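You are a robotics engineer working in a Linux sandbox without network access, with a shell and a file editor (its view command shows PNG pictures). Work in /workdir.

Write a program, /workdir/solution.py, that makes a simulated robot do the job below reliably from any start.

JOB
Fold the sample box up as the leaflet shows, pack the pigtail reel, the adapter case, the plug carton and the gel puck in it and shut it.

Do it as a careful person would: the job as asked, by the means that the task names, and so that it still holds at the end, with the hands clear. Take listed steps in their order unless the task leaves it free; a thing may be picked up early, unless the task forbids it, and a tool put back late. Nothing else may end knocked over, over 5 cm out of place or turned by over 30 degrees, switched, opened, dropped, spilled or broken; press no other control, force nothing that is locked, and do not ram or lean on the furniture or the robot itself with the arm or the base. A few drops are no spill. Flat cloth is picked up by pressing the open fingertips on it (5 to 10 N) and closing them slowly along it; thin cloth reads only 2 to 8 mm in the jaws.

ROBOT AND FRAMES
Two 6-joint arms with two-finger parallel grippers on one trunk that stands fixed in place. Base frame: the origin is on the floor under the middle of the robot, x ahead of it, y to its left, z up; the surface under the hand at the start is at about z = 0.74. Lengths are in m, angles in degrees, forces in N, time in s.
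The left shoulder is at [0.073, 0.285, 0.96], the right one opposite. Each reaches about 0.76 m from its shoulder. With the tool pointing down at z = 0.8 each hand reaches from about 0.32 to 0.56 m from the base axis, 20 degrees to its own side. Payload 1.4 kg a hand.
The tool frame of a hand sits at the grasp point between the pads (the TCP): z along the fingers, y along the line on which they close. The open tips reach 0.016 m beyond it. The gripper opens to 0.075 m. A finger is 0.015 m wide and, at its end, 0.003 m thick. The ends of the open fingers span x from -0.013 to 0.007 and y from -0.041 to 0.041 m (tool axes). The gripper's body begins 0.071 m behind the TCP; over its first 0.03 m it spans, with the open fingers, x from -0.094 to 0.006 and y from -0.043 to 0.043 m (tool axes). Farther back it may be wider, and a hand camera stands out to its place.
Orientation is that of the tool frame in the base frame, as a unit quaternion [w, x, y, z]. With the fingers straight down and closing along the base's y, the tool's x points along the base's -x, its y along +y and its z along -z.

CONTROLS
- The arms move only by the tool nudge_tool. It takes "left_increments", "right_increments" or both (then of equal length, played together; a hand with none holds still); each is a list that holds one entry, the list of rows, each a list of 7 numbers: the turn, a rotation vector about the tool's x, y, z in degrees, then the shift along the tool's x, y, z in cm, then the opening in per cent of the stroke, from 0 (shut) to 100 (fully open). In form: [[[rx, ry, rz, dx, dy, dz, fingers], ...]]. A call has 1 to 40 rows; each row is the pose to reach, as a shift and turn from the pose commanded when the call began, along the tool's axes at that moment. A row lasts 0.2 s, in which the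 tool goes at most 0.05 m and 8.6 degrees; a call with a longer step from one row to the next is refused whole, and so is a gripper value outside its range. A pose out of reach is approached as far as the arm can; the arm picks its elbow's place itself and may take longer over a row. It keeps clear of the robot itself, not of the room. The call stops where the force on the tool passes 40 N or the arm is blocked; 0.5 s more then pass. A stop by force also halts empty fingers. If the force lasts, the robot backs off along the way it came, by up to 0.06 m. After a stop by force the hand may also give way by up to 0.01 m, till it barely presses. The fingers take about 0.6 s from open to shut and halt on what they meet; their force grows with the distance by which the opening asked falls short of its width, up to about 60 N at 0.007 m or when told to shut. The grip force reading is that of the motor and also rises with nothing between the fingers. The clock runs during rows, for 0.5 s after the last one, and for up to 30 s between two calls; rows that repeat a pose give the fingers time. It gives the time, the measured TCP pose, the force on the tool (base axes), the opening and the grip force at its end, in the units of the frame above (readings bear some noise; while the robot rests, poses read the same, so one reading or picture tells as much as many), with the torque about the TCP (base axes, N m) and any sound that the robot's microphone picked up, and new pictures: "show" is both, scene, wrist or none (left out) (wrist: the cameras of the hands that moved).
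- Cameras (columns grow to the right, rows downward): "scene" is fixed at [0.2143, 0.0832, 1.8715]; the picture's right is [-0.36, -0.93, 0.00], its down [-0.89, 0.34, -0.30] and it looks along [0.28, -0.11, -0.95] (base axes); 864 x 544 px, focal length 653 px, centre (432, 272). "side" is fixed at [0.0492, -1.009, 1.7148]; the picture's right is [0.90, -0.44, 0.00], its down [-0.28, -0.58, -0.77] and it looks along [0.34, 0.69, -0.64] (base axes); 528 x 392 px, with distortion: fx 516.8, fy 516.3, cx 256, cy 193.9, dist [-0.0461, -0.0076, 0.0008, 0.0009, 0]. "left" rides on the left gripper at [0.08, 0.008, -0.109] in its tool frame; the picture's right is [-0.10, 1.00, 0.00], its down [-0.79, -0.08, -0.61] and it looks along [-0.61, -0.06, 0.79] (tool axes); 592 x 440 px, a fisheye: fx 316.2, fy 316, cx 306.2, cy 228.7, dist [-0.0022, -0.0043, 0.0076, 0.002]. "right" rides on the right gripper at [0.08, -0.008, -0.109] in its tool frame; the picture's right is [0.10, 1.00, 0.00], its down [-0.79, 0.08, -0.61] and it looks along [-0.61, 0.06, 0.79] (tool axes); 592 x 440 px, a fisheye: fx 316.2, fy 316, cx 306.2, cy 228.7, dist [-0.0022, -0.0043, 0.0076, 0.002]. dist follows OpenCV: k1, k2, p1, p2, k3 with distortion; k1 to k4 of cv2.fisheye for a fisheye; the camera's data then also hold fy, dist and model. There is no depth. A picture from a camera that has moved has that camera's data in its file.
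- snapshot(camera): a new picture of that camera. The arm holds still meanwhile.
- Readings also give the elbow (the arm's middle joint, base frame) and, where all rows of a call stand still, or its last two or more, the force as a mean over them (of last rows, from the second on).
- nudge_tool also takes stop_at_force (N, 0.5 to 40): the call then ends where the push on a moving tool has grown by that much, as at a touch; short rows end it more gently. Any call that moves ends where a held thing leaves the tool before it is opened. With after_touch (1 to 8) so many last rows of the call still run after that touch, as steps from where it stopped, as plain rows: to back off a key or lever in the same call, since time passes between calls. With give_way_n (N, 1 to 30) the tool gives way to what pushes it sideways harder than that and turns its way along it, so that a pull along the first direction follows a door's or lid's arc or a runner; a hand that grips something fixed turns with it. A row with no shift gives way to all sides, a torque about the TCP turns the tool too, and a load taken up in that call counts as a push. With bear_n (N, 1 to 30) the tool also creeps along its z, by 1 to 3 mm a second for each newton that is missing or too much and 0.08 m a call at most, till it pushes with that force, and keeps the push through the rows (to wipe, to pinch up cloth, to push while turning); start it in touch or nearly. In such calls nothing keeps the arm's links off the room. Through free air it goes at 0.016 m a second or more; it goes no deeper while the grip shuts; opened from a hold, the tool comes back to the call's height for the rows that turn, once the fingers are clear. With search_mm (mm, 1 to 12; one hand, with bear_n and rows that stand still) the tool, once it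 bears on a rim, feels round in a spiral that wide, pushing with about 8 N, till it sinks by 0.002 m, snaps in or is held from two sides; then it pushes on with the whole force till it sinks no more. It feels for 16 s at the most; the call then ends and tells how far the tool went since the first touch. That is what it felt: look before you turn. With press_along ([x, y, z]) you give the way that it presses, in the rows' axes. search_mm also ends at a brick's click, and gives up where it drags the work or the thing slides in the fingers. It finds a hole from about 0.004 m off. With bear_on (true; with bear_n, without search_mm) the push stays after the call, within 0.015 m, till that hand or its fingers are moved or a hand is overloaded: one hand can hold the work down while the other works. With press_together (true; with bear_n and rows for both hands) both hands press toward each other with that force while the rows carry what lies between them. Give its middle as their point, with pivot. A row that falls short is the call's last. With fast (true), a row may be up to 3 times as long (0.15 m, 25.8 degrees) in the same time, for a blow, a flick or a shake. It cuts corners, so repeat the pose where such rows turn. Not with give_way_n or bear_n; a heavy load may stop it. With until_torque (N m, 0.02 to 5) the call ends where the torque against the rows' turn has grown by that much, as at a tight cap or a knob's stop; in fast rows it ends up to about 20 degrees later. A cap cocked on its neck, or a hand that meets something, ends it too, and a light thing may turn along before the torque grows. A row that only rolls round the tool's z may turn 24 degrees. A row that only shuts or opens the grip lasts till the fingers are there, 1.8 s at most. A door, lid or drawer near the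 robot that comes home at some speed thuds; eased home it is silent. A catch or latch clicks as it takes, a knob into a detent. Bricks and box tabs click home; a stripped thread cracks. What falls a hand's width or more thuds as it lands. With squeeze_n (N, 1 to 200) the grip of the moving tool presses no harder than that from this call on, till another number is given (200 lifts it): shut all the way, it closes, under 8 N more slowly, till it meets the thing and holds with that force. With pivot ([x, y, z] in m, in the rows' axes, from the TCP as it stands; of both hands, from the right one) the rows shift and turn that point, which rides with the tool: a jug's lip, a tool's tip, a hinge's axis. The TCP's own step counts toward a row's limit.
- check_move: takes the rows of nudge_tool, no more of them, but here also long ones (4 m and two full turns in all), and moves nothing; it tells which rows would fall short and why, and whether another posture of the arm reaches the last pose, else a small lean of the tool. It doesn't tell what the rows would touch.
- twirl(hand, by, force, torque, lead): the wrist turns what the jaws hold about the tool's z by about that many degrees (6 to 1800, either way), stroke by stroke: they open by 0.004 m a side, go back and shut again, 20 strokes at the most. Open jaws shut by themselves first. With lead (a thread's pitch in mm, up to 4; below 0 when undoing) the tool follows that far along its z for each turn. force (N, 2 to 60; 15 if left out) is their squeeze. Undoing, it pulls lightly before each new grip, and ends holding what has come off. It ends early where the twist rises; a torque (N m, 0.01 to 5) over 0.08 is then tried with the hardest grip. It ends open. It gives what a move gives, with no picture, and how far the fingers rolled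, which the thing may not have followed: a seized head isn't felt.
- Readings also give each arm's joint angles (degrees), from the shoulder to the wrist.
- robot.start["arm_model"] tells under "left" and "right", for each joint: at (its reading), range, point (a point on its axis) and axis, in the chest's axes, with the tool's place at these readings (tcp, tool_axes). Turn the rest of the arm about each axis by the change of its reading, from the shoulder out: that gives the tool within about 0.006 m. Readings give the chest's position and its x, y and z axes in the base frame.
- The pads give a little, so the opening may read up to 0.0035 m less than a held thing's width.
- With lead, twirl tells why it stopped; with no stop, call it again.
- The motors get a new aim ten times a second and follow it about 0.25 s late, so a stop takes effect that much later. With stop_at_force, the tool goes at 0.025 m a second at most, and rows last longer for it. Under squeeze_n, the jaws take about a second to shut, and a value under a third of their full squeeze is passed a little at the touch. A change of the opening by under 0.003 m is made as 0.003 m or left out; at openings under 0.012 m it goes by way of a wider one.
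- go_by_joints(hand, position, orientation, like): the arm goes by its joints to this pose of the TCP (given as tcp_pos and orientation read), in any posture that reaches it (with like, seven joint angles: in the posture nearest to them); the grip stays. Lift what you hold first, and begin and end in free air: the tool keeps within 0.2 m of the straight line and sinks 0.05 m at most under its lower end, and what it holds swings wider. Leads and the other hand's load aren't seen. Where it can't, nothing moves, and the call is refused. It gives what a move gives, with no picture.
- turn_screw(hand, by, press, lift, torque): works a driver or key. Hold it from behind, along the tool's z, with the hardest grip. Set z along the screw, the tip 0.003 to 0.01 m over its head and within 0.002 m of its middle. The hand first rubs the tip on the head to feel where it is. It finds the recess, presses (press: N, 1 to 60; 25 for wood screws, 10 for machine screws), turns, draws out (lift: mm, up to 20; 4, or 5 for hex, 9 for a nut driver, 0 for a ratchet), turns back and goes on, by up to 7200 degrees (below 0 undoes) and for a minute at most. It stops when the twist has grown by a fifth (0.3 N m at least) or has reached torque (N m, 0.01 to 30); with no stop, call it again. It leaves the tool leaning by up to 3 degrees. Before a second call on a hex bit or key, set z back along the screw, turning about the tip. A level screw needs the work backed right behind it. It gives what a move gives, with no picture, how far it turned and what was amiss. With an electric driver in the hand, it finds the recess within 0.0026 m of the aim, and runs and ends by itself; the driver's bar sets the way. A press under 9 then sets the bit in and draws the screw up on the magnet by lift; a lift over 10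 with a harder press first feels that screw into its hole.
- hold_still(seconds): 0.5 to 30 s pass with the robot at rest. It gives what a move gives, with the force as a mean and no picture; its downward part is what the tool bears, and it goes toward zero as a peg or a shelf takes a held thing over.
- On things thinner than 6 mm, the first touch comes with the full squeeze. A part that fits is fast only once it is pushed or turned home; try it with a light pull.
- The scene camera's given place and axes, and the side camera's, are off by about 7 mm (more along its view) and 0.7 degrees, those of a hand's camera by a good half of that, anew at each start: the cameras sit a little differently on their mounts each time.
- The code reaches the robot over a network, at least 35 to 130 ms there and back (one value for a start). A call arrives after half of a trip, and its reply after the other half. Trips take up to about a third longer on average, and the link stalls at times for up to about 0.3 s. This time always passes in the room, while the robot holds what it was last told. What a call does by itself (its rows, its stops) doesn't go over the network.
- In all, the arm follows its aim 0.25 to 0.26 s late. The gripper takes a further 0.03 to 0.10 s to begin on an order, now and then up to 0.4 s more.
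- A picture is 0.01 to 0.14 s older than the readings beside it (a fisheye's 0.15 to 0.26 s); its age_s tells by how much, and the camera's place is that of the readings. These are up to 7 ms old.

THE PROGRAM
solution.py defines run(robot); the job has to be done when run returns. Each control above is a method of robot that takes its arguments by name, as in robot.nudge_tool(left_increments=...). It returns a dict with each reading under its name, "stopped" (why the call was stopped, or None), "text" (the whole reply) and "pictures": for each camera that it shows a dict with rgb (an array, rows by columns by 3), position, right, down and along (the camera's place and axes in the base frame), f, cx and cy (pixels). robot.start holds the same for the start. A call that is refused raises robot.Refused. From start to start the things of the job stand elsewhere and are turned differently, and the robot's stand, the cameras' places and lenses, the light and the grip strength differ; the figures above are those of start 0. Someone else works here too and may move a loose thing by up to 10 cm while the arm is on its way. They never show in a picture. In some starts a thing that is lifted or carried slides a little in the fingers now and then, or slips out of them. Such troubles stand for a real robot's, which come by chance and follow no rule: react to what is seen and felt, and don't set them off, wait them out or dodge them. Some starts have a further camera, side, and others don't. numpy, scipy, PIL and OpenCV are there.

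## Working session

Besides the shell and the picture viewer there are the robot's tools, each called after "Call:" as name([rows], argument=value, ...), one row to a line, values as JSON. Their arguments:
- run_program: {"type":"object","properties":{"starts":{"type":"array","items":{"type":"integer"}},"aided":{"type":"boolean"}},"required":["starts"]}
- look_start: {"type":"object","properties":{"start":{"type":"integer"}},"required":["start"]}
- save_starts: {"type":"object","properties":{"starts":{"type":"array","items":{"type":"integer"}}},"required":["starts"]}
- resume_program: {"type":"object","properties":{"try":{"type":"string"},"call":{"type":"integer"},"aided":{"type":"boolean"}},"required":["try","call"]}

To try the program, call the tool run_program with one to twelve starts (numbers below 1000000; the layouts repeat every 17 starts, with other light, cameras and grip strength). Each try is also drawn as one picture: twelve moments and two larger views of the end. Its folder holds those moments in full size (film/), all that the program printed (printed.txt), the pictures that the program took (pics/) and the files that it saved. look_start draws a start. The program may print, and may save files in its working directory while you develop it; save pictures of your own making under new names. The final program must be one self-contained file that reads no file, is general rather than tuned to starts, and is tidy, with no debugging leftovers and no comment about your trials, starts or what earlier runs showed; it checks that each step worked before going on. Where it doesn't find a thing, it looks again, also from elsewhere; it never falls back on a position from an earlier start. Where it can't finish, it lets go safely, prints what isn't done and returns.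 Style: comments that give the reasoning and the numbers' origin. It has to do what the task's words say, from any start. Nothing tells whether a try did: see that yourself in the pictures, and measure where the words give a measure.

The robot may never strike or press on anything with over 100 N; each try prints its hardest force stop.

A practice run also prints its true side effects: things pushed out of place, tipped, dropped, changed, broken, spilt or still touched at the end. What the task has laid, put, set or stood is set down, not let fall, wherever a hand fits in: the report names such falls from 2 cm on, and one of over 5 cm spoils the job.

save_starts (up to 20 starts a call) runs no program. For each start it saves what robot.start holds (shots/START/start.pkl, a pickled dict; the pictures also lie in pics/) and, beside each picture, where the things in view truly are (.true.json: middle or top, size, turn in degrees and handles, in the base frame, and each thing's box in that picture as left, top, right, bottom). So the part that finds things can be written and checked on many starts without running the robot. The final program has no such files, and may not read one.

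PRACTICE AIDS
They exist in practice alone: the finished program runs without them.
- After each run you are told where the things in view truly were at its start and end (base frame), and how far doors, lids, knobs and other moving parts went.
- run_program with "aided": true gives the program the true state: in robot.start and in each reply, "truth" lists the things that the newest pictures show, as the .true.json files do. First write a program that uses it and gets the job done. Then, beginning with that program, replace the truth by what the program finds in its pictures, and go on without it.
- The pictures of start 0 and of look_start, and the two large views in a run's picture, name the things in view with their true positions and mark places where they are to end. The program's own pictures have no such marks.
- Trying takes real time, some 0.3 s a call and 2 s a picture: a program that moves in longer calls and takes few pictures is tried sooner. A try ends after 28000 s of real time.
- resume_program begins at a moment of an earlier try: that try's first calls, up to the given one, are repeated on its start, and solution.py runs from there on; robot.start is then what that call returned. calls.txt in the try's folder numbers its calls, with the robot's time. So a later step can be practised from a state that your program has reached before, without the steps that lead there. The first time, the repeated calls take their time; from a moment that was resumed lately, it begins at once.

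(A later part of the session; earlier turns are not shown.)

Call:
resume_program(try="030_start8", call=283, aided=true)

```text
start 8: the program ran to its end; ended at 496 s after 55 calls; force stops 0; side effects: wb box inner is still touched; picture: runs/033_start8/film.png
truly, at the start (base frame, m): sample box middle [0.405, -0.031, 0.741], turned -89.0 degrees; pigtail reel middle [0.48, 0.312, 0.75], turned 4.0 degrees; sample box inside top [0.406, -0.031, 0.743], turned -89.0 degrees; adapter case middle [0.579, -0.227, 0.75], turned -121.0 degrees; plug carton middle [0.269, 0.209, 0.749], turned -17.0 degrees; gel puck middle [0.45, -0.275, 0.749], turned 174.0 degrees; sample box left front ear middle [0.302, 0.082, 0.741], turned to -0.0 degrees (shut 90.0, open 0.0); sample box left side middle [0.403, 0.083, 0.741], turned to 0.0 degrees (shut 90.0, open 0.0); sample box front wall middle [0.305, -0.032, 0.741], turned to -0.0 degrees (shut 90.0, open 0.0); sample box wall top middle [0.279, -0.032, 0.741], turned to -0.0 degrees (shut 90.0, open 0.0); sample box inner wall middle [0.254, -0.032, 0.741], turned to 0.0 degrees (shut 90.0, open 0.0); sample box left back ear middle [0.502, 0.084, 0.741], turned to 0.0 degrees (shut 90.0, open 0.0); sample box back wall middle [0.504, -0.03, 0.741], turned to -0.0 degrees (shut 90.0, open 0.0); sample box right front ear middle [0.304, -0.146, 0.741], turned to -0.0 degrees (shut 90.0, open 0.0); sample box left lid wing middle [0.6, 0.076, 0.741], turned to 0.0 degrees (shut 90.0, open 0.0); sample box right side middle [0.406, -0.145, 0.741], turned to 0.0 degrees (shut 90.0, open 0.0)
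truly, at the end (base frame, m): sample box middle [0.387, 0.025, 0.742], turned -180.0 degrees; pigtail reel middle [0.355, 0.446, 0.75], turned 17.0 degrees; sample box inside top [0.387, 0.024, 0.743], turned -180.0 degrees; adapter case middle [0.453, -0.444, 0.75], turned 179.0 degrees; plug carton middle [0.461, 0.48, 0.749], turned 0.0 degrees; gel puck middle [0.366, -0.446, 0.749], turned 83.0 degrees; sample box inner wall middle [0.386, 0.135, 0.799], turned to 56.6 degrees (shut 90.0, open 0.0); sample box wall top middle [0.386, 0.137, 0.775], turned to 1.3 degrees (shut 90.0, open 0.0); sample box front wall middle [0.386, 0.118, 0.757], turned to 43.5 degrees (shut 90.0, open 0.0); sample box right front ear middle [0.318, 0.102, 0.769], turned to 81.7 degrees (shut 90.0, open 0.0); sample box left front ear middle [0.455, 0.103, 0.77], turned to 82.2 degrees (shut 90.0, open 0.0); sample box right side middle [0.291, 0.025, 0.764], turned to 78.2 degrees (shut 90.0, open 0.0); sample box left side middle [0.483, 0.026, 0.764], turned to 77.6 degrees (shut 90.0, open 0.0); sample box right back ear middle [0.316, -0.052, 0.769], turned to 81.8 degrees (shut 90.0, open 0.0); sample box lid flap middle [0.389, -0.257, 0.742], turned to 0.4 degrees (shut 90.0, open 0.0); sample box left back ear middle [0.459, -0.051, 0.769], turned to 82.2 degrees (shut 90.0, open 0.0)
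truly, parts that move: sample box left front ear turns from 90 (shut) to 0 (open) degrees: -0 at the start, -0 to 82.4 on the way, 82.2 at the end; sample box left side turns from 90 (shut) to 0 (open) degrees: 0 at the start, 0 to 77.6 on the way, 77.6 at the end; sample box front wall turns from 90 (shut) to 0 (open) degrees: -0 at the start, -0 to 51.1 on the way, 43.5 at the end; sample box wall top turns from 90 (shut) to 0 (open) degrees: -0 at the start, -0 to 13.9 on the way, 1.3 at the end; sample box inner wall turns from 90 (shut) to 0 (open) degrees: 0 at the start, -0.2 to 97 on the way, 56.6 at the end; sample box left back ear turns from 90 (shut) to 0 (open) degrees: 0 at the start, 0 to 82.3 on the way, 82.2 at the end; sample box back wall turns from 90 (shut) to 0 (open) degrees: -0 at the start, -0 to -0 on the way, -0 at the end; sample box right front ear turns from 90 (shut) to 0 (open) degrees: -0 at the start, -0 to 81.9 on the way, 81.7 at the end
```

```bash
cd /workdir; ./lg | grep -v look | cut -c1-260
```

```text
0 l tip[  -1 -122   56] miss[-1 -2 -1][0 0 1] g2.1/60 F[-2  0  2] [45, 2, 3] Mfront=-0.14 Mtop=-0.06 Minner=-0.05 [0.393, 0.026, 0.742]
10 l tip[   1 -115   59] miss[1 2 1][1 0 0] g2.1/60 F[0 0 1] [48, 5, 6] Mfront=0.09 Mtop=0.13 Minner=0.13 [0.39, 0.025, 0.742]
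20 l tip[   1 -111   61] miss[1 3 1][1 0 0] g2.1/60 F[-1  1  1] [48, 10, 11] Mfront=0.12 Mtop=0.18 Minner=0.19 [0.39, 0.025, 0.742]
30 l tip[   1 -108   62] miss[1 2 0][0 0 0] g2.1/60 F[0 0 5] [46, 14, 20] Mfront=0.12 Mtop=0.26 Minner=0.27 [0.39, 0.025, 0.742]
45 l tip[   1 -104   61] miss[1 1 0][0 0 0] g2.1/60 F[-1  0  4] [43, 14, 38] Mfront=0.11 Mtop=0.25 Minner=0.27 [0.389, 0.025, 0.742]
60 l tip[  1 -97  60] miss[ 1  2 -1][ 0  0 -1] g2.1/60 F[0 0 4] [43, 14, 53] Mfront=0.10 Mtop=0.20 Minner=0.21 [0.389, 0.025, 0.742]
80 l tip[  1 -90  57] miss[1 2 0][ 0  0 -1] g2.1/60 F[ 0 -1  3] [43, 12, 75] Mfront=0.15 Mtop=0.20 Minner=0.20 [0.389, 0.025, 0.742]
100 l tip[  0 -86  52] miss[ 0  1 -1][ 0  0 -1] g2.1/61 F[-1 -2  3] [43, 10, 97] Mfront=0.14 Mtop=0.19 Minner=0.19 [0.39, 0.027, 0.742]
held l tip[  0 -86  52] miss[0 2 0][ 0  0 -1] g2.1/60 F[-1 -1  2] [44, 10, 97] Mfront=0.12 Mtop=0.16 Minner=0.16 [0.39, 0.027, 0.742]
90 l tip[  4 -94  56] miss[ 4 -4  1][-2  0  0] g2.1/60 F[1 1 2] [46, 6, 90] Mfront=-0.09 Mtop=0.01 Minner=0.02 [0.385, 0.033, 0.742]
80 l tip[  4 -97  58] miss[ 4 -4  1][-2  0  0] g2.1/60 F[0 1 2] [47, 5, 81] Mfront=-0.14 Mtop=-0.04 Minner=-0.03 [0.384, 0.033, 0.742]
70 l tip[   3 -100   60] miss[ 3 -4  1][-2  0  0] g2.1/60 F[0 1 2] [46, 4, 72] Mfront=-0.10 Mtop=-0.02 Minner=-0.00 [0.385, 0.032, 0.742]
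60 l tip[   2 -101   61] miss[ 2 -1  0][-1  0  0] g2.1/60 F[-1  1  1] [45, 2, 64] Mfront=-0.11 Mtop=-0.06 Minner=-0.05 [0.387, 0.028, 0.742]
50 l tip[   2 -103   61] miss[ 2  0 -1][-1  0  0] g2.1/60 F[-2  1  1] [44, 1, 57] Mfront=-0.16 Mtop=-0.09 Minner=-0.07 [0.387, 0.025, 0.742]
=== mark curl call 338 t=496
```

```bash
cd /workdir && ls && wc -l src/* dev/* && cat src/a_geom.py && cat dev/h.py && cat mk lg
```

```text
L.py
__pycache__
dev
geo.py
ld.py
lg
log.txt
mk
mont.py
pics
resume.txt
runs
shots
solution.py
src
start0
t.py
t1.py
t10.py
t11.py
t12.py
t13.py
t14.py
t15.py
t16.py
t17.py
t2.py
t3.pkl
t3.py
t4.py
t5.py
t6.py
t7.py
t8.py
t9.py
v.py
   147 src/a_geom.py
   437 src/b_vision.py
   207 src/c_robot.py
   148 src/d_items.py
   318 src/e_fold.py
    73 dev/aid0.py
   116 dev/box0.py
    19 dev/cam0.py
    19 dev/e1.py
    22 dev/e10.py
    40 dev/e11.py
    17 dev/e2.py
    21 dev/e3.py
    20 dev/e4.py
    16 dev/e5.py
    21 dev/e6.py
    33 dev/e7.py
    23 dev/e8.py
    14 dev/e9.py
    40 dev/f1.py
    17 dev/f2.py
    29 dev/fin0.py
    72 dev/h.py
    53 dev/kin0.py
    70 dev/lib0.py
  1992 total
from collections import namedtuple

import cv2
import numpy as np
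from scipy.spatial.transform import Rotation

# ---------------------------------------------------------------- geometry
# Lengths are in m, angles in degrees, poses are 4 x 4 matrices.

TABLE = 0.74
HANDS = ("left", "right")
OTHER = {"left": "right", "right": "left"}
SIDE = {"left": 1, "right": -1}  # the sign of y at that hand's shoulder
X, Y, UP = np.eye(3)
ZERO = np.zeros(3)


def sin(a):
    return np.sin(np.radians(a))


def cos(a):
    return np.cos(np.radians(a))


def unit(v):
    return np.asarray(v, float) / np.linalg.norm(v)


def wrap(a, period=360):
    return (a + period / 2) % period - period / 2


def turn(vector):
    """Rotation matrix of a rotation vector."""
    return cv2.Rodrigues(np.radians(np.asarray(vector, float)))[0]


def turn_of(R):
    return np.degrees(Rotation.from_matrix(R[:3, :3]).as_rotvec())


def pose(R=np.eye(3), p=ZERO):
    T = np.eye(4)
    T[:3, :3], T[:3, 3] = R, p
    return T


def shift(p):
    return pose(p=p)


def inv(T):
    return pose(T[:3, :3].T, -T[:3, :3].T @ T[:3, 3])


def apply(T, points):
    return np.asarray(points) @ T[:3, :3].T + T[:3, 3]


def about(point, vector):
    """The motion that turns by a rotation vector about a point."""
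    R = turn(vector)
    return pose(R, point - R @ point)


def on_table(x, y, yaw):
    return pose(turn(yaw * UP), [x, y, TABLE])


def yaw_of(T):
    return np.degrees(np.arctan2(T[1, 0], T[0, 0]))


def between(A, B, t):
    return pose(A[:3, :3] @ turn(t * turn_of(inv(A) @ B)), (1 - t) * A[:3, 3] + t * B[:3, 3])


# ---------------------------------------------------------------- the arms
# Link lengths and joint ranges are those of robot.start["arm_model"], in closed form.

LOW = np.array([-148, -88, 2, -88, 2, -118.0])
HIGH = np.array([173, 118, 175, 88, 178, 118.0])
UPPER, FORE, KINK, NECK = 0.264, 0.2523, 13.76, 0.074
WRIST = np.array([-0.044, 0, -0.1664])  # where the last two axes meet, in the tool frame
TIP = np.array([0.001, 0, 0.016])  # the middle of the fingers' ends
STROKE = 0.075


def shoulder(hand):
    return np.array([0.06, 0.3 * SIDE[hand], 0.96])


def links(hand, q):
    """Shoulder, elbow, forearm's end, wrist, the axes of the neck between them, tool pose."""
    s = -SIDE[hand]
    A = turn(s * q[0] * UP)
    S = shoulder(hand) + 0.02 * A[:, 0]
    E = S + UPPER * A @ turn(q[1] * Y)[:, 2]
    F = E + FORE * A @ turn((q[1] + q[2] - KINK) * Y)[:, 2]
    N = A @ turn((q[1] + q[2] + q[3]) * Y)
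    W = F + NECK * N[:, 2]
    R = N @ turn(s * (q[4] - 90) * X) @ turn(s * q[5] * UP)
    return S, E, F, W, N, pose(R, W - R @ WRIST)


def tool_at(hand, q):
    return links(hand, q)[-1]


def joints(hand, T):
    """Joint angles for a tool pose, and how far the tightest is from its limit (< 0: out of reach)."""
    s = -SIDE[hand]
    W = apply(T, WRIST) - shoulder(hand)
    az = np.arctan2(W[1], W[0])
    M = turn(-np.degrees(az) * UP) @ T[:3, :3]
    pitch = np.arctan2(M[0, 2], M[2, 2]) % (2 * np.pi)
    r = np.hypot(W[0], W[1]) - 0.02 - NECK * np.sin(pitch)
    z = W[2] - NECK * np.cos(pitch)
    d = np.hypot(r, z)
    bend = np.arccos(np.clip((d * d - UPPER**2 - FORE**2) / (2 * UPPER * FORE), -1, 1))
    q2 = np.arctan2(r, z) - np.arctan2(FORE * np.sin(bend), UPPER + FORE * np.cos(bend))
    q3 = bend + np.radians(KINK)
    q5 = np.pi / 2 + s * np.arcsin(np.clip(-M[1, 2], -1, 1))
    q = np.degrees([s * az, q2, q3, pitch - q2 - q3, q5, s * np.arctan2(M[1, 0], M[1, 1])])
    return q, min((q - LOW).min(), (HIGH - q).min(), (UPPER + FORE - d) * 1000)


def torques(hand, q, point, push):
    """Joint torques that make a point of the tool push with this force and torque (six numbers)."""
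    s = -SIDE[hand]
    S, E, F, W, N, T = links(hand, q)
    axes = np.array([s * UP, N[:, 1], N[:, 1], N[:, 1], s * N[:, 0], s * T[:3, 2]])
    return np.cross(axes, apply(T, point) - [shoulder(hand), S, E, F, W, W]) @ push[:3] + axes @ push[3:]


def finger(side, gap):
    """The end of one finger's pad, in the tool frame."""
    return TIP + side * gap / 2 * Y


def tool(z, camera, place, point=TIP):
    """The tool pose with the fingers along z, the camera towards `camera` and `point` at `place`."""
    z = unit(z)
    x = unit(camera - z * (z @ camera))
    R = np.c_[x, np.cross(z, x), z]
    return pose(R, place - R @ point)


# ---- development harness
import os, pickle, traceback
np.set_printoptions(precision=3, suppress=True, linewidth=220)
_LOG = open("log.txt", "a")
def log(*a): _LOG.write(" ".join(str(x) for x in a) + "\n"); _LOG.flush()
NAMES = {"left front ear": ("ear", -1, -1), "left back ear": ("ear", -1, 1), "right front ear": ("ear", 1, -1), "right back ear": ("ear", 1, 1), "left side": ("side", -1), "right side": ("side", 1), "front wall": "front", "wall top": "top", "inner wall": "inner", "back wall": "back", "lid": "lid", "lid flap": "flap", "left lid wing": ("wing", -1), "right lid wing": ("wing", 1)}
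def short(n): return n if isinstance(n, str) else n[0][0].upper() + "".join("+" if s > 0 else "-" for s in n[1:])
class DevRig(Rig):
    n = 0; true = None; tbox = None; shots = None
    def call(self, control, **a):
        r = super().call(control, **a); self.n += 1
        if self.true is None: self.true = {}
        for t in r.get("truth", []):
            if "now" in t: self.true[NAMES[t["name"][11:]]] = t["now"]
            elif t["name"] == "sample box": self.tbox = t
            elif "centre" in t: self.true[t["name"]] = t
        extra = [l for l in r["text"].split("\n") if l and not l.startswith(("left_", "right_", "time", "chest", "left joints", "right joints", "taken"))]
        if extra or r.get("stopped"): log(f"[{self.n}] !!", r.get("stopped"), [e[:200] for e in extra])
        return r
    def fresh(self, n, v):
        self.last = getattr(self, "last", {}); old = self.last.get(n, (0, 0)); self.last[n] = v
        return old != v
    def state(self):
        A = self.estimate.angles(); B = self.estimate.box(); t = self.tbox; s = ""
        if t: s = f"box {t['centre'][0]:.3f} {t['centre'][1]:.3f} {(t['centre'][2]-.741)*1000:.0f} y{t['yaw']:.0f} t{t['tilt']} e{np.round((apply(B,[0,0,.001])-t['centre'])*1000).astype(int)}{wrap(yaw_of(B)-t['yaw']):.0f} "
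        else: s = f"box {B[:3,3]} {yaw_of(B):.0f} "
        return s + " ".join(f"{short(n)}={self.true.get(n, np.nan):.0f}/{A[n]:.0f}" for n in A if self.fresh(n, (round(self.true.get(n, 0) / 3), round(A[n] / 3))))
    def hand_state(self, h):
        a = self.arms[h]; B = inv(self.estimate.box()); T = B @ a.pose()
        return f"{h[0]} tip{np.round(apply(T,TIP)*1000).astype(int)} miss{np.round((apply(T,TIP)-apply(B@a.aimed_pose(),TIP))*1000).astype(int)}{np.round(turn_of(T@inv(B@a.aimed_pose()))).astype(int)} g{a.gap_read*1000:.1f}/{self.reply[h+'_finger_force']:.0f} F{np.round(B[:3,:3]@self.reply[h+'_contact_force']).astype(int)}"
    def picture(self, camera, settle=True):
        p = super().picture(camera, settle)
        pickle.dump((p, self.estimate.__dict__, self.true, self.tbox), open(f"p{self.n:03d}.pkl", "wb"))
        return p
    def look(self, camera):
        f = super().look(camera)
        if camera in HANDS and not self.arms[camera].push.any():
            a = self.arms[camera]; open("sag.txt", "a").write(" ".join(f"{v:.2f}" for v in np.r_[SIDE[camera], a.aim, a.read_joints(), a.lead, a.lead * 0]) + "\n")
        log(f"[{self.n}] look {camera} n{sum(f.values())}", self.hand_state(camera) if camera in HANDS else "", self.state())
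        return f
    def note(self, msg, *hands):
        if self.tbox: self.picture(hands[0] if hands else "scene", False)
        log(f"[{self.n}] {msg}:", *[self.hand_state(h) for h in hands], self.state())
    def mark(self, name):
        self.call("hold_still", seconds=.5)
        st = {k: v for k, v in self.__dict__.items() if k not in ("robot", "arms", "estimate", "items")}; st["_items"] = [{k: v for k, v in i.__dict__.items() if k != "colour"} for i in self.items]
        pickle.dump((st, self.estimate.__dict__, {h: {k: v for k, v in a.__dict__.items() if k != "estimate"} for h, a in self.arms.items()}), open(f"ck_{name}.pkl", "wb"))
        log(f"=== mark {name} call {self.n} t={self.reply['time']:.0f}")
def stages(robot, fs):
    if robot.start["time"] > 1:
        d, name = open("/workdir/resume.txt").read().split()
        st, e, arms = pickle.load(open(f"/workdir/runs/{d}/ck_{name}.pkl", "rb"))
        rig = DevRig.__new__(DevRig); rig.__dict__.update(st); rig.robot = robot; rig.estimate = Estimate(); rig.estimate.__dict__.update(e); rig.arms = {}; rig.last = {}; rig.items = make_items(); rig.rests = st.get("rests", {})
        for i, d in zip(rig.items, st["_items"]): i.__dict__.update(d)
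        for h in HANDS:
            a = rig.arms[h] = Arm.__new__(Arm); a.lag = LAG; a.__dict__.update(arms[h]); a.estimate = rig.estimate; a.push = np.r_[a.push, 0, 0, 0][:6]
        fs = fs[[n for n, _ in fs].index(name) + 1:]
    else: rig = DevRig(robot)
    try:
        for n, f in fs: f(rig); rig.mark(n)
    except Exception:
        log(traceback.format_exc()[-900:])
def use_truth(rig):
    t = rig.tbox; rig.estimate.put_box(on_table(*t["centre"][:2], t["yaw"]), 4, 1.5)
    for n in Estimate.CREASE: rig.estimate.expect(n, rig.true.get(n, 0), 2 if abs(rig.true.get(n, 0)) > 2 else .3)
def moments(rig, hand, creases):
    t = rig.tbox; B = on_table(*t["centre"][:2], t["yaw"]); F = frames(rig.true_angles()); r = rig.reply
    f, m, p = -np.array(r[hand + "_contact_force"]), -np.array(r[hand + "_wrist_torque"]), rig.arms[hand].pose()[:3, 3]
    return " ".join(f"M{short(c)}={((m + np.cross(p - apply(B @ F[c], PANELS[c][1]), f)) @ ((B @ F[c])[:3, :3] @ PANELS[c][2])):.2f}" for c in creases)
DevRig.true_angles = lambda self: {n: self.true.get(n, 0) for n in Estimate.CREASE}
#!/bin/bash
cd /workdir; cat src/[a-e]_*.py dev/h.py dev/$1.py > solution.py; python3 -m py_compile solution.py
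#!/bin/bash
cat $(ls -d /workdir/runs/*|tail -1)/log.txt
```

```bash
cd /workdir && cat src/b_vision.py
```

```text
# ---------------------------------------------------------------- cameras

def camera_pose(pic):
    return pose(np.c_[pic["right"], pic["down"], pic["along"]], pic["position"])


def project(pic, P):
    """Pixels of points given in the camera's frame."""
    x, y, z = P[..., 0], P[..., 1], P[..., 2]
    if pic.get("model") == "fisheye":
        r = np.hypot(x, y) + 1e-12
        t = np.arctan2(r, z)
        scale = t * np.polyval([*pic["dist"][::-1], 1], t * t) / r
        a, b = x * scale, y * scale
    else:
        a, b = x / np.maximum(z, 1e-6), y / np.maximum(z, 1e-6)
        if "dist" in pic:
            k1, k2, p1, p2, k3 = pic["dist"]
            r2 = a * a + b * b
            scale = np.polyval([k3, k2, k1, 1], r2)
            a, b = (a * scale + 2 * p1 * a * b + p2 * (r2 + 2 * a * a),
                    b * scale + p1 * (r2 + 2 * b * b) + 2 * p2 * a * b)
    return np.stack([pic["f"] * a + pic["cx"], pic.get("fy", pic["f"]) * b + pic["cy"]], -1)


def sample(image, pixels):
    """Image values between pixels; the first pixel's middle is at (0.5, 0.5)."""
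    q = np.clip(pixels - 0.5, -9, 9999).astype(np.float32)
    return cv2.remap(image, q[..., 0], q[..., 1], cv2.INTER_LINEAR)


def colours(pic):
    """Log red/green, log blue/green and log brightness, each less the mat's.

    Measuring against the teal mat takes out every camera's own cast and exposure."""
    if "colours" not in pic:
        log = np.log(pic["rgb"].astype(np.float32) + 12)
        c = np.dstack([log[..., 0] - log[..., 1], log[..., 2] - log[..., 1], log.mean(2)])
        mat = np.array([-0.36, 0.01, 4.95], np.float32)
        for reach in (0.16, 0.07):
            near = (abs(c[..., 0] - mat[0]) < reach) & (abs(c[..., 1] - mat[1]) < 0.7 * reach)
            if near.sum() > 500:
                mat = np.median(c[near], 0)
        pic["colours"] = c - mat
    return pic["colours"]


def nudged(T, x):
    """A pose changed by three turns (degrees) and three shifts (mm) along its own axes."""
    return T @ pose(turn(x[:3]), x[3:6] / 1000)


def solve(residual, x, spread, scales, weight=1.0):
    """One robust Gauss-Newton step, with a prior of the given spread about zero."""
    r = residual(x)
    J = np.array([(residual(x + 0.01 * e) - r) / 0.01 for e in np.eye(len(x))]).T
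    prior, step = 1 / np.asarray(spread, float) ** 2, np.zeros(len(x))
    for scale in scales:
        w = weight / (1 + ((r + J @ step) / scale) ** 2) / max(1.0, scale) ** 2
        step = -np.linalg.solve(J.T @ (J * w[:, None]) + np.diag(prior), J.T @ (w * r) + prior * x)
    return x + step


def steepest(profile, s):
    """Where each row of values rises most, between the positions s."""
    g = np.maximum(np.diff(profile, axis=1), 0) ** 2
    return (g * (s[..., 1:] + s[..., :-1]) / 2).sum(1) / (g.sum(1) + 1e-9)


def fit_mount(pic, M, gap):
    """The hand camera's true pose in the tool frame, from its given pose M and the fingers' outline.

    The mounts are some 4 mm off, more than the card is thick. The outline (mm) runs up a finger's
    back, over its 2.75 mm end and down the flared side of its pad."""
    points, along = [], []
    for s in (-1, 1):
        corners = np.array([[6, 6.3, -4.7], [6, 2.75, 15.3], [6, 0, 15.3], [-5, 0, 15.3], [-22, 0, -4.7]])
        corners = (corners / 1000 + gap / 2 * Y) * [1, s, 1]
        stops = np.linspace(0.05, 0.85, 9), np.linspace(0.4, 0.6, 5), (0.3, 0.5, 0.7), np.linspace(0.15, 0.9, 7)
        for a, b, ts in zip(corners, corners[1:], stops):
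            points += [a + (b - a) * t for t in ts]
            along += [s * unit(b - a)] * len(ts)
    points, half = np.array(points), len(points) // 2
    uv = project(pic, apply(inv(M), points))
    t = project(pic, apply(inv(M), points + 0.001 * np.array(along))) - uv
    normal = np.c_[-t[:, 1], t[:, 0]] / np.linalg.norm(t, axis=1)[:, None]
    grey = cv2.GaussianBlur(pic["rgb"].astype(np.float32).sum(2), (0, 0), 0.7)
    log = np.log(grey + 30)
    shifts = np.mgrid[-24:25, -24:25].reshape(2, -1).T[:, None]
    score = np.clip(sample(log, uv + shifts + 2 * normal) - sample(log, uv + shifts - 2 * normal), -0.5, 0.5)
    uv[:half] += shifts[score[:, :half].sum(1).argmax()]
    uv[half:] += shifts[score[:, half:].sum(1).argmax()]
    s = np.arange(-3.5, 3.51, 0.5)
    profile = sample(grey, uv[:, None] + normal[:, None] * s[:, None])
    seen, clear = uv + normal * steepest(profile, s)[:, None], profile[:, -1] > 1.3 * profile[:, 0]

    def residual(x):
        return ((project(pic, apply(inv(nudged(M, x)), points)) - seen) * normal).sum(1)

    x = np.zeros(6)
    for scale in (20, 3, 1, 0.5, 0.4):
        x = solve(residual, x, [0.3] * 3 + [3] * 3, [scale], 4.0 * clear)
    return nudged(M, x), np.mean(clear & (abs(residual(x)) < 0.7))


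# ---------------------------------------------------------------- the box
# Box frame: on the table under the base's middle, x along the long side, y towards the lid.
# The panels' outlines (mm) were measured in pictures of the flat blank.

CARD = 0.003


def make_panels():
    """name: (parent, a point on its crease, the crease's axis, outline in the flat blank)."""
    def mirrored(outline):
        return [(-x, y) for x, y in outline][::-1]

    def whole(half):
        return half + mirrored(half)

    P = {"base": ("", (0, 0), (0, 0), whole([(91.5, -76.5), (91.5, 76.5)]))}
    P["front"] = ("base", (0, -76.5), (-1, 0), whole([(93, -121.7), (93, -76.5)]))
    P["top"] = ("front", (0, -121.7), (-1, 0), whole([(88.6, -128.4), (88.6, -121.7)]))
    P["inner"] = ("top", (0, -128.4), (-1, 0), whole(
        [(33, -171.2), (34.5, -174.1), (66.1, -174.1), (67.6, -171.2), (85.8, -171.2), (88.6, -128.4)]))
    P["back"] = ("base", (0, 76.5), (1, 0), whole([(91.4, 76.5), (91.4, 121.3)]))
    P["lid"] = ("back", (0, 121.3), (1, 0), whole([(87, 121.3), (87, 264.5)]))
    P["flap"] = ("lid", (0, 264.5), (1, 0), whole([(82.5, 264.5), (70.2, 301.3)]))
    for s, flip in ((1, list), (-1, mirrored)):
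        P["side", s] = ("base", (91.5 * s, 0), (0, -s), flip(
            [(91.5, -73.2), (136.5, -73.2), (136.5, 73.2), (91.5, 73.2)]))
        P["ear", s, -1] = (("side", s), (0, -73.2), (-1, 0), flip(
            [(94.9, -131.7), (124.6, -131.7), (134.6, -111.9), (134.6, -73.2), (94.9, -73.2)]))
        P["ear", s, 1] = (("side", s), (0, 73.2), (1, 0), flip(
            [(94.9, 73.2), (134.6, 73.2), (134.6, 105.5), (124.5, 125.7), (94.9, 125.7)]))
        P["wing", s] = ("lid", (87 * s, 0), (0, -s), flip(
            [(87, 127.2), (100, 132.8), (112, 146.4), (123.9, 168.4), (123.9, 243.5), (87, 258.2)]))
    slot = [(32.2, -72.1), (32.2, -67.5), (68.7, -67.5), (68.7, -72.1)]
    return ({name: (parent, np.array([*pivot, 1.5]) / 1000, np.array([*axis, 0.0]), np.array(outline) / 1000)
             for name, (parent, pivot, axis, outline) in P.items()},
            [np.array(slot) / 1000, np.array(mirrored(slot)) / 1000])


PANELS, SLOTS = make_panels()


def frames(angles):
    """Where each panel has gone from its place in the flat blank, at these crease angles."""
    F = {"": np.eye(4)}
    for name, (parent, pivot, axis, _) in PANELS.items():
        F[name] = F[parent] @ about(pivot, axis * angles.get(name, 0.0))
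    del F[""]
    return F


def inside(outline, p):
    a, b = outline[None], np.roll(outline, -1, 0)[None]
    x, y = p[:, None, 0], p[:, None, 1]
    crosses = (a[..., 1] > y) != (b[..., 1] > y)
    crosses &= x < a[..., 0] + (y - a[..., 1]) * (b[..., 0] - a[..., 0]) / (b[..., 1] - a[..., 1] + 1e-15)
    return crosses.sum(1) % 2 == 1


def rim_points(step=0.005):
    """Points round every panel and slot: the panel's number, the point and the way out of the card."""
    rows = []
    for k, outline in [(k, p[3]) for k, p in enumerate(PANELS.values())] + [(0, slot) for slot in SLOTS]:
        for a, b in zip(outline, np.roll(outline, -1, 0)):
            n, t = round(np.linalg.norm(b - a) / step), unit(b - a)
            rows += [(k, *(a + (b - a) * (i + 0.5) / n), CARD / 2, t[1], -t[0], 0) for i in range(n)]
    rows = np.array(rows)
    return rows[:, 0].astype(int), rows[:, 1:4], rows[:, 4:]


RIM = rim_points()


def placed(F, panel, P):
    M = np.array(list(F.values()))[panel]
    return np.einsum("nij,nj->ni", M[:, :3, :3], P) + M[:, :3, 3]


def first_hit(F, eye, rays):
    """The multiple of each ray at which it first meets the card (inf: never)."""
    nearest = np.full(len(rays), np.inf)
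    for name, T in F.items():
        o, d = apply(inv(T), eye), rays @ T[:3, :3]
        for face in (0, CARD):
            t = (face - o[2]) / np.where(abs(d[:, 2]) < 1e-9, 1e-9, d[:, 2])
            p = o[:2] + t[:, None] * d[:, :2]
            hit = (t > 0) & (t < nearest) & inside(PANELS[name][3], p)
            if name == "base":
                hit &= ~inside(SLOTS[0], p) & ~inside(SLOTS[1], p)
            nearest[hit] = t[hit]
    return nearest


def silhouette(pic, C, angles):
    """The rim points that a camera at C (box frame) sees against the mat, with pixels, normals and distances."""
    panel, P, out = RIM
    F, eye, Ci = frames(angles), C[:3, 3], inv(C)
    R = np.array(list(F.values()))[panel, :3, :3]
    out, up = np.einsum("nij,nj->ni", R, out), R[:, :, 2]
    along, view = np.cross(up, out), placed(F, panel, P) - eye
    distance = np.linalg.norm(view, axis=1)
    # Of a cut edge that faces the camera the far corner makes the outline, else the near one.
    corner = np.sign((up * view).sum(1)) * np.where((out * view).sum(1) < 0, 1, -1)
    P = P + np.outer(corner * CARD / 2, UP)
    points = placed(F, panel, P)
    beside = np.cross(view, along)
    beside *= (np.sign((beside * out).sum(1)) / (np.linalg.norm(beside, axis=1) + 1e-9))[:, None]
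    uv = project(pic, apply(Ci, points))
    t = project(pic, apply(Ci, points + 0.001 * along)) - uv
    normal = np.c_[t[:, 1], -t[:, 0]] / (np.linalg.norm(t, axis=1)[:, None] + 1e-9)
    normal *= np.sign(((project(pic, apply(Ci, points + 0.001 * beside)) - uv) * normal).sum(1))[:, None]
    size = np.array(pic["rgb"].shape[1::-1])
    k = np.flatnonzero((uv > 4).all(1) & (uv < size - 4).all(1) & (apply(Ci, points)[:, 2] > 0.01))
    past = points[k] + beside[k] * np.maximum(0.0022, 2.5 * distance[k] / pic["f"])[:, None]
    k = k[np.isinf(first_hit(F, eye, past - eye))]
    return panel[k], P[k], uv[k], normal[k], distance[k]


def card_edges(pic, uv, normal, reach):
    """How far along each normal brown card gives way to teal mat, and where it does so at all."""
    rgb = pic["rgb"].astype(np.float32)
    s = np.arange(-reach.max() - 4, reach.max() + 4.01, 0.5)
    line = sample(rgb, uv[:, None] + normal[:, None] * s[:, None])
    warm = line[..., 0] - line[..., 2]
    tone, i = warm / (line.sum(2) + 30), np.arange(8, len(s) - 8)
    card = np.max([tone[:, i - k] for k in (4, 6, 8)], 0) > 0.09
    mat = np.min([tone[:, i + k] for k in (3, 5, 7)], 0) < -0.05
    drop = tone[:, i - 3] - tone[:, i + 3] + tone[:, i - 1] - tone[:, i + 1]
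    far = abs(s[i]) / reach[:, None]
    score = np.where(card & mat & (far <= 1), drop * (1 - 0.5 * far**2), 0)
    window = i[score.argmax(1)][:, None] + np.arange(-6, 7)
    return steepest(-np.take_along_axis(warm, window, 1), s[window]), score.max(1) > 0.12


class Estimate:
    """A Kalman filter over all that the pictures tell, in degrees and mm.

    A joint stands some degrees off its reading: by a fixed offset, and by a play that changes
    as it moves. The scene camera's mount, the box's pose and its creases make up the rest."""

    FIXED = {"left": np.arange(0, 6), "right": np.arange(6, 12)}
    PLAY = {"left": np.arange(12, 18), "right": np.arange(18, 24)}
    SCENE, BOX = np.arange(24, 30), np.arange(30, 36)
    CREASE = {name: 35 + k for k, name in enumerate(PANELS) if k}
    PLAY_SPREAD = 0.4

    def __init__(self):
        self.x, self.origin = np.zeros(50), np.eye(4)
        self.P = np.diag(np.r_[[1.5, 1.5, 2, 2.5, 2, 2] * 2, [self.PLAY_SPREAD] * 12,
                               0.5, 0.5, 0.5, 5, 5, 10, [1] * 6, [0.1] * 14] ** 2)

    def offsets(self, hand, x=None):
        x = self.x if x is None else x
        return x[self.FIXED[hand]] + x[self.PLAY[hand]]

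    def box(self, x=None):
        return nudged(self.origin, (self.x if x is None else x)[self.BOX])

    def angles(self, x=None):
        return {name: (self.x if x is None else x)[k] for name, k in self.CREASE.items()}

    def camera(self, pic, x=None):
        if "hand" in pic:
            return tool_at(pic["hand"], pic["joints"] + self.offsets(pic["hand"], x)) @ pic["mount"]
        return nudged(camera_pose(pic), (self.x if x is None else x)[self.SCENE])

    def reset(self, k, value, spread):
        self.x[k], self.P[k], self.P[:, k] = value, 0, 0
        self.P[k, k] = np.square(spread)

    def expect(self, crease, angle, spread):
        self.reset(self.CREASE[crease], angle, spread)

    def put_box(self, T, mm, degrees, lying=True):
        self.origin = on_table(*T[:2, 3], yaw_of(T)) if lying else T
        self.reset(self.BOX, 0, [0.25, 0.25, degrees, mm, mm, 0.4] if lying else [degrees] * 3 + [mm] * 3)

    def box_touched(self, mm=2.0, degrees=1.0):
        self.P[self.BOX, self.BOX] += np.square([0, 0, degrees, mm, mm, 0])

    def arm_moved(self, hand, travel):
        """The play is taken to be a new one after the joints have turned by some 20 degrees."""
        k, keep = self.PLAY[hand], np.exp(-0.2 - travel / 20)
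        self.x[k] *= keep
        self.P[k] *= keep
        self.P[:, k] *= keep
        self.P[k, k] += (1 - keep**2) * self.PLAY_SPREAD**2

    def spread(self, crease):
        return np.sqrt(self.P[self.CREASE[crease], self.CREASE[crease]])

    def update(self, pic):
        """Fits the card's outline in a picture; gives the number of points that fit on each panel."""
        def view(x):
            return inv(self.box(x)) @ self.camera(pic, x)

        def pixels(x):
            return project(pic, apply(inv(view(x)), placed(frames(self.angles(x)), panel, P)))

        used = np.r_[np.r_[self.FIXED[pic["hand"]], self.PLAY[pic["hand"]]] if "hand" in pic else self.SCENE, 30:50]
        x, prior, fitted = self.x, np.linalg.inv(self.P), dict.fromkeys(PANELS, 0)
        for widest in (48, 32, 20, 12, 6, 3, 3):
            panel, P, uv, normal, distance = silhouette(pic, view(x), self.angles(x))
            if len(uv) < 10:
                return fitted
            J = np.zeros((len(uv), len(x)))
            for k in used:
                J[:, k] = ((pixels(x + 0.01 * (np.arange(len(x)) == k)) - uv) * normal).sum(1) / 0.01
            reach = np.clip(3 * np.sqrt((J @ self.P * J).sum(1)), 3, widest)
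            offset, found = card_edges(pic, uv, normal, reach)
            # Half a pixel and 0.3 mm of model error; neighbours share theirs, so six points count as one.
            noise, step = np.hypot(0.5, 0.0003 * pic["f"] / distance), np.zeros(len(x))
            for t in np.linspace(1, 0, 5):
                scale = np.maximum(noise, reach / 8 * 4**t)
                weight = found / (1 + ((offset - J @ step) / scale) ** 2) / scale**2 / 6
                information = J.T @ (J * weight[:, None]) + prior
                step = np.linalg.solve(information, J.T @ (weight * offset) + prior @ (self.x - x))
            x = x + step
        good = found & (abs(offset - J @ step) < 2 * noise)
        if good.sum() < max(15, 0.5 * found.sum()):
            return fitted
        self.x, self.P = x, np.linalg.inv(information)
        return dict(zip(PANELS, np.bincount(panel[good], minlength=len(PANELS))))


# ---------------------------------------------------------------- finding things on the table

CELL = 0.002
GRID = np.stack(np.meshgrid(np.arange(0.05, 0.9, CELL), np.arange(-0.66, 0.66, CELL), indexing="ij"), -1)


def from_above(pic, camera, height):
    """The picture's colours laid out on the level plane at this height over the table."""
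    P = apply(inv(camera), np.dstack([GRID, np.full(GRID.shape[:2], TABLE + height)]))
    uv = project(pic, P)
    uv[P[..., 2] < 0.3 * np.linalg.norm(P, axis=2)] = -9
    return sample(colours(pic), uv)


def find_blank(pic, camera):
    """The flat blank's rough pose from a picture that shows most of it, or None."""
    a, b, _ = np.moveaxis(from_above(pic, camera, CARD)[::2, ::2], -1, 0)
    card, mat = (a > 0.42) & (a < 0.75) & (b < -0.14) & (b > -0.5), (np.hypot(a, b) < 0.12) & (a != 0)
    evidence = np.pad(card.astype(np.float32) - mat, 80)
    best = (0.5, None)
    for yaw in range(-180, 180, 4):
        stamp = np.zeros((161, 161), np.float32)
        for *_, outline in PANELS.values():
            cv2.fillPoly(stamp, [np.int32((outline @ turn(yaw * UP)[:2, :2].T)[:, ::-1] / (2 * CELL) + 80.5)], 1)
        _, score, _, (j, i) = cv2.minMaxLoc(cv2.matchTemplate(evidence, stamp, cv2.TM_CCORR) / stamp.sum())
        if score > best[0]:
            best = (score, on_table(*GRID[2 * i, 2 * j], yaw))
    return best[1]


class Item:
    """A thing to pack: its size (no width: round), a test for its colour, the area that colour covers."""

    def __init__(self, name, length, width, height, colour, area):
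        self.name, self.length, self.width, self.height = name, length, width or length, height
        self.round, self.colour, self.area = not width, colour, area
        ring = ([(cos(a), sin(a)) for a in range(0, 360, 10)] if self.round else [(1, 1), (-1, 1), (-1, -1), (1, -1)])
        self.corners = np.array([(x * length / 2, y * self.width / 2, z) for x, y in ring for z in (0, height)])
        self.pose, self.packed = None, False


def make_items():
    """Sizes were measured in pictures; the colour tests take log red/green and log blue/green less the mat's."""
    return [Item("pigtail reel", 0.054, 0, 0.020, lambda a, b: (a > 0.2) & (a < 0.48) & (b < -0.42), 10e-4),
            Item("adapter case", 0.068, 0.046, 0.020, lambda a, b: (a < -0.12) & (b < -0.2), 15e-4),
            Item("plug carton", 0.080, 0.036, 0.019, lambda a, b: (a < 0.22) & (b > 0.25), 13e-4),
            Item("gel puck", 0.042, 0, 0.018, lambda a, b: (a > 0.76) & (b < -0.3), 9e-4)]


def item_outline(pic, item, P):
    """Points on the outline of an item at P in the camera's frame, their pixels and outward normals."""
    hull = cv2.convexHull(project(pic, apply(P, item.corners)).astype(np.float32), returnPoints=False)[:, 0]
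    points, along = [], []
    for a, b in zip(item.corners[hull], item.corners[np.roll(hull, -1)]):
        n = max(1, round(np.linalg.norm(b - a) / 0.005))
        points += [a + (b - a) * (i + 0.5) / n for i in range(n)]
        along += [unit(b - a)] * n
    points = np.array(points)
    uv = project(pic, apply(P, points))
    t = project(pic, apply(P, points + 0.001 * np.array(along))) - uv
    normal = np.c_[t[:, 1], -t[:, 0]] / (np.linalg.norm(t, axis=1)[:, None] + 1e-9)
    return points, uv, normal * np.sign(((uv - uv.mean(0)) * normal).sum(1))[:, None]


def fit_item(pic, camera, item, T):
    """Refines an item's pose from its outline against the mat; gives it with the share of outline that fits."""
    a, b, _ = np.moveaxis(cv2.GaussianBlur(colours(pic), (0, 0), 0.7), -1, 0)
    off_mat, Ci, x = np.hypot(a, b), inv(camera), np.zeros(6)
    # Seen from close by, its size tells the item's height better than the arm's joints do.
    tilt, height = (2, 8) if "hand" in pic else (0.3, 1)
    spread = [tilt, tilt, 0.01 if item.round else 25, 20, 20, height]
    pixels_per_mm = pic["f"] / np.linalg.norm(T[:3, 3] - camera[:3, 3]) / 1000
    for reach in np.maximum(np.array([14, 9, 5, 3, 2]) * pixels_per_mm, 2.5):
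        points, uv, normal = item_outline(pic, item, Ci @ nudged(T, x))
        s = np.arange(-reach - 3, reach + 3.01, 0.5)
        line, i = sample(off_mat, uv[:, None] + normal[:, None] * s[:, None]), np.arange(6, len(s) - 6)
        edge = (line[:, i - 4] > 0.2) & (line[:, i + 6] < 0.11) & (line[:, i + 6] > 0)
        fall = np.minimum(line[:, i - 2], 0.32) - line[:, i + 2]
        score = np.where(edge, fall * (1 - 0.5 * (s[i] / reach) ** 2), 0)
        window, found = i[score.argmax(1)][:, None] + np.arange(-6, 4), score.max(1) > 0.04
        seen = uv + normal * steepest(-np.take_along_axis(line, window, 1), s[window])[:, None]

        def residual(x):
            return ((project(pic, apply(Ci @ nudged(T, x), points)) - seen) * normal).sum(1)

        x = solve(residual, x, spread, np.geomspace(reach / 2, max(0.8, reach / 6), 3), found)
    return nudged(T, x), np.mean(found & (abs(residual(x)) < max(2.0, 1.5 * pixels_per_mm)))


def find_item(pic, camera, item):
    """Looks for an item lying on the mat anywhere in the picture; its pose or None."""
    a, b, _ = np.moveaxis(from_above(pic, camera, item.height), -1, 0)
    patches = cv2.morphologyEx(np.uint8(item.colour(a, b)), cv2.MORPH_CLOSE, np.ones((7, 7), np.uint8))
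    count, labels, stats, _ = cv2.connectedComponentsWithStats(patches)
    best = (0.45, None)
    for k in range(1, count):
        if not 0.2 < stats[k, cv2.CC_STAT_AREA] * CELL**2 / item.area < 3.5:
            continue
        cells = GRID[labels == k]
        long = np.linalg.eigh(np.cov(cells.T))[1][:, 1]
        for extra in (0,) if item.round else (0, 60, -60):
            guess = on_table(*cells.mean(0), np.degrees(np.arctan2(long[1], long[0])) + extra)
            T, share = fit_item(pic, camera, item, guess)
            if share > best[0]:
                best = (share, T)
    return best[1]
```

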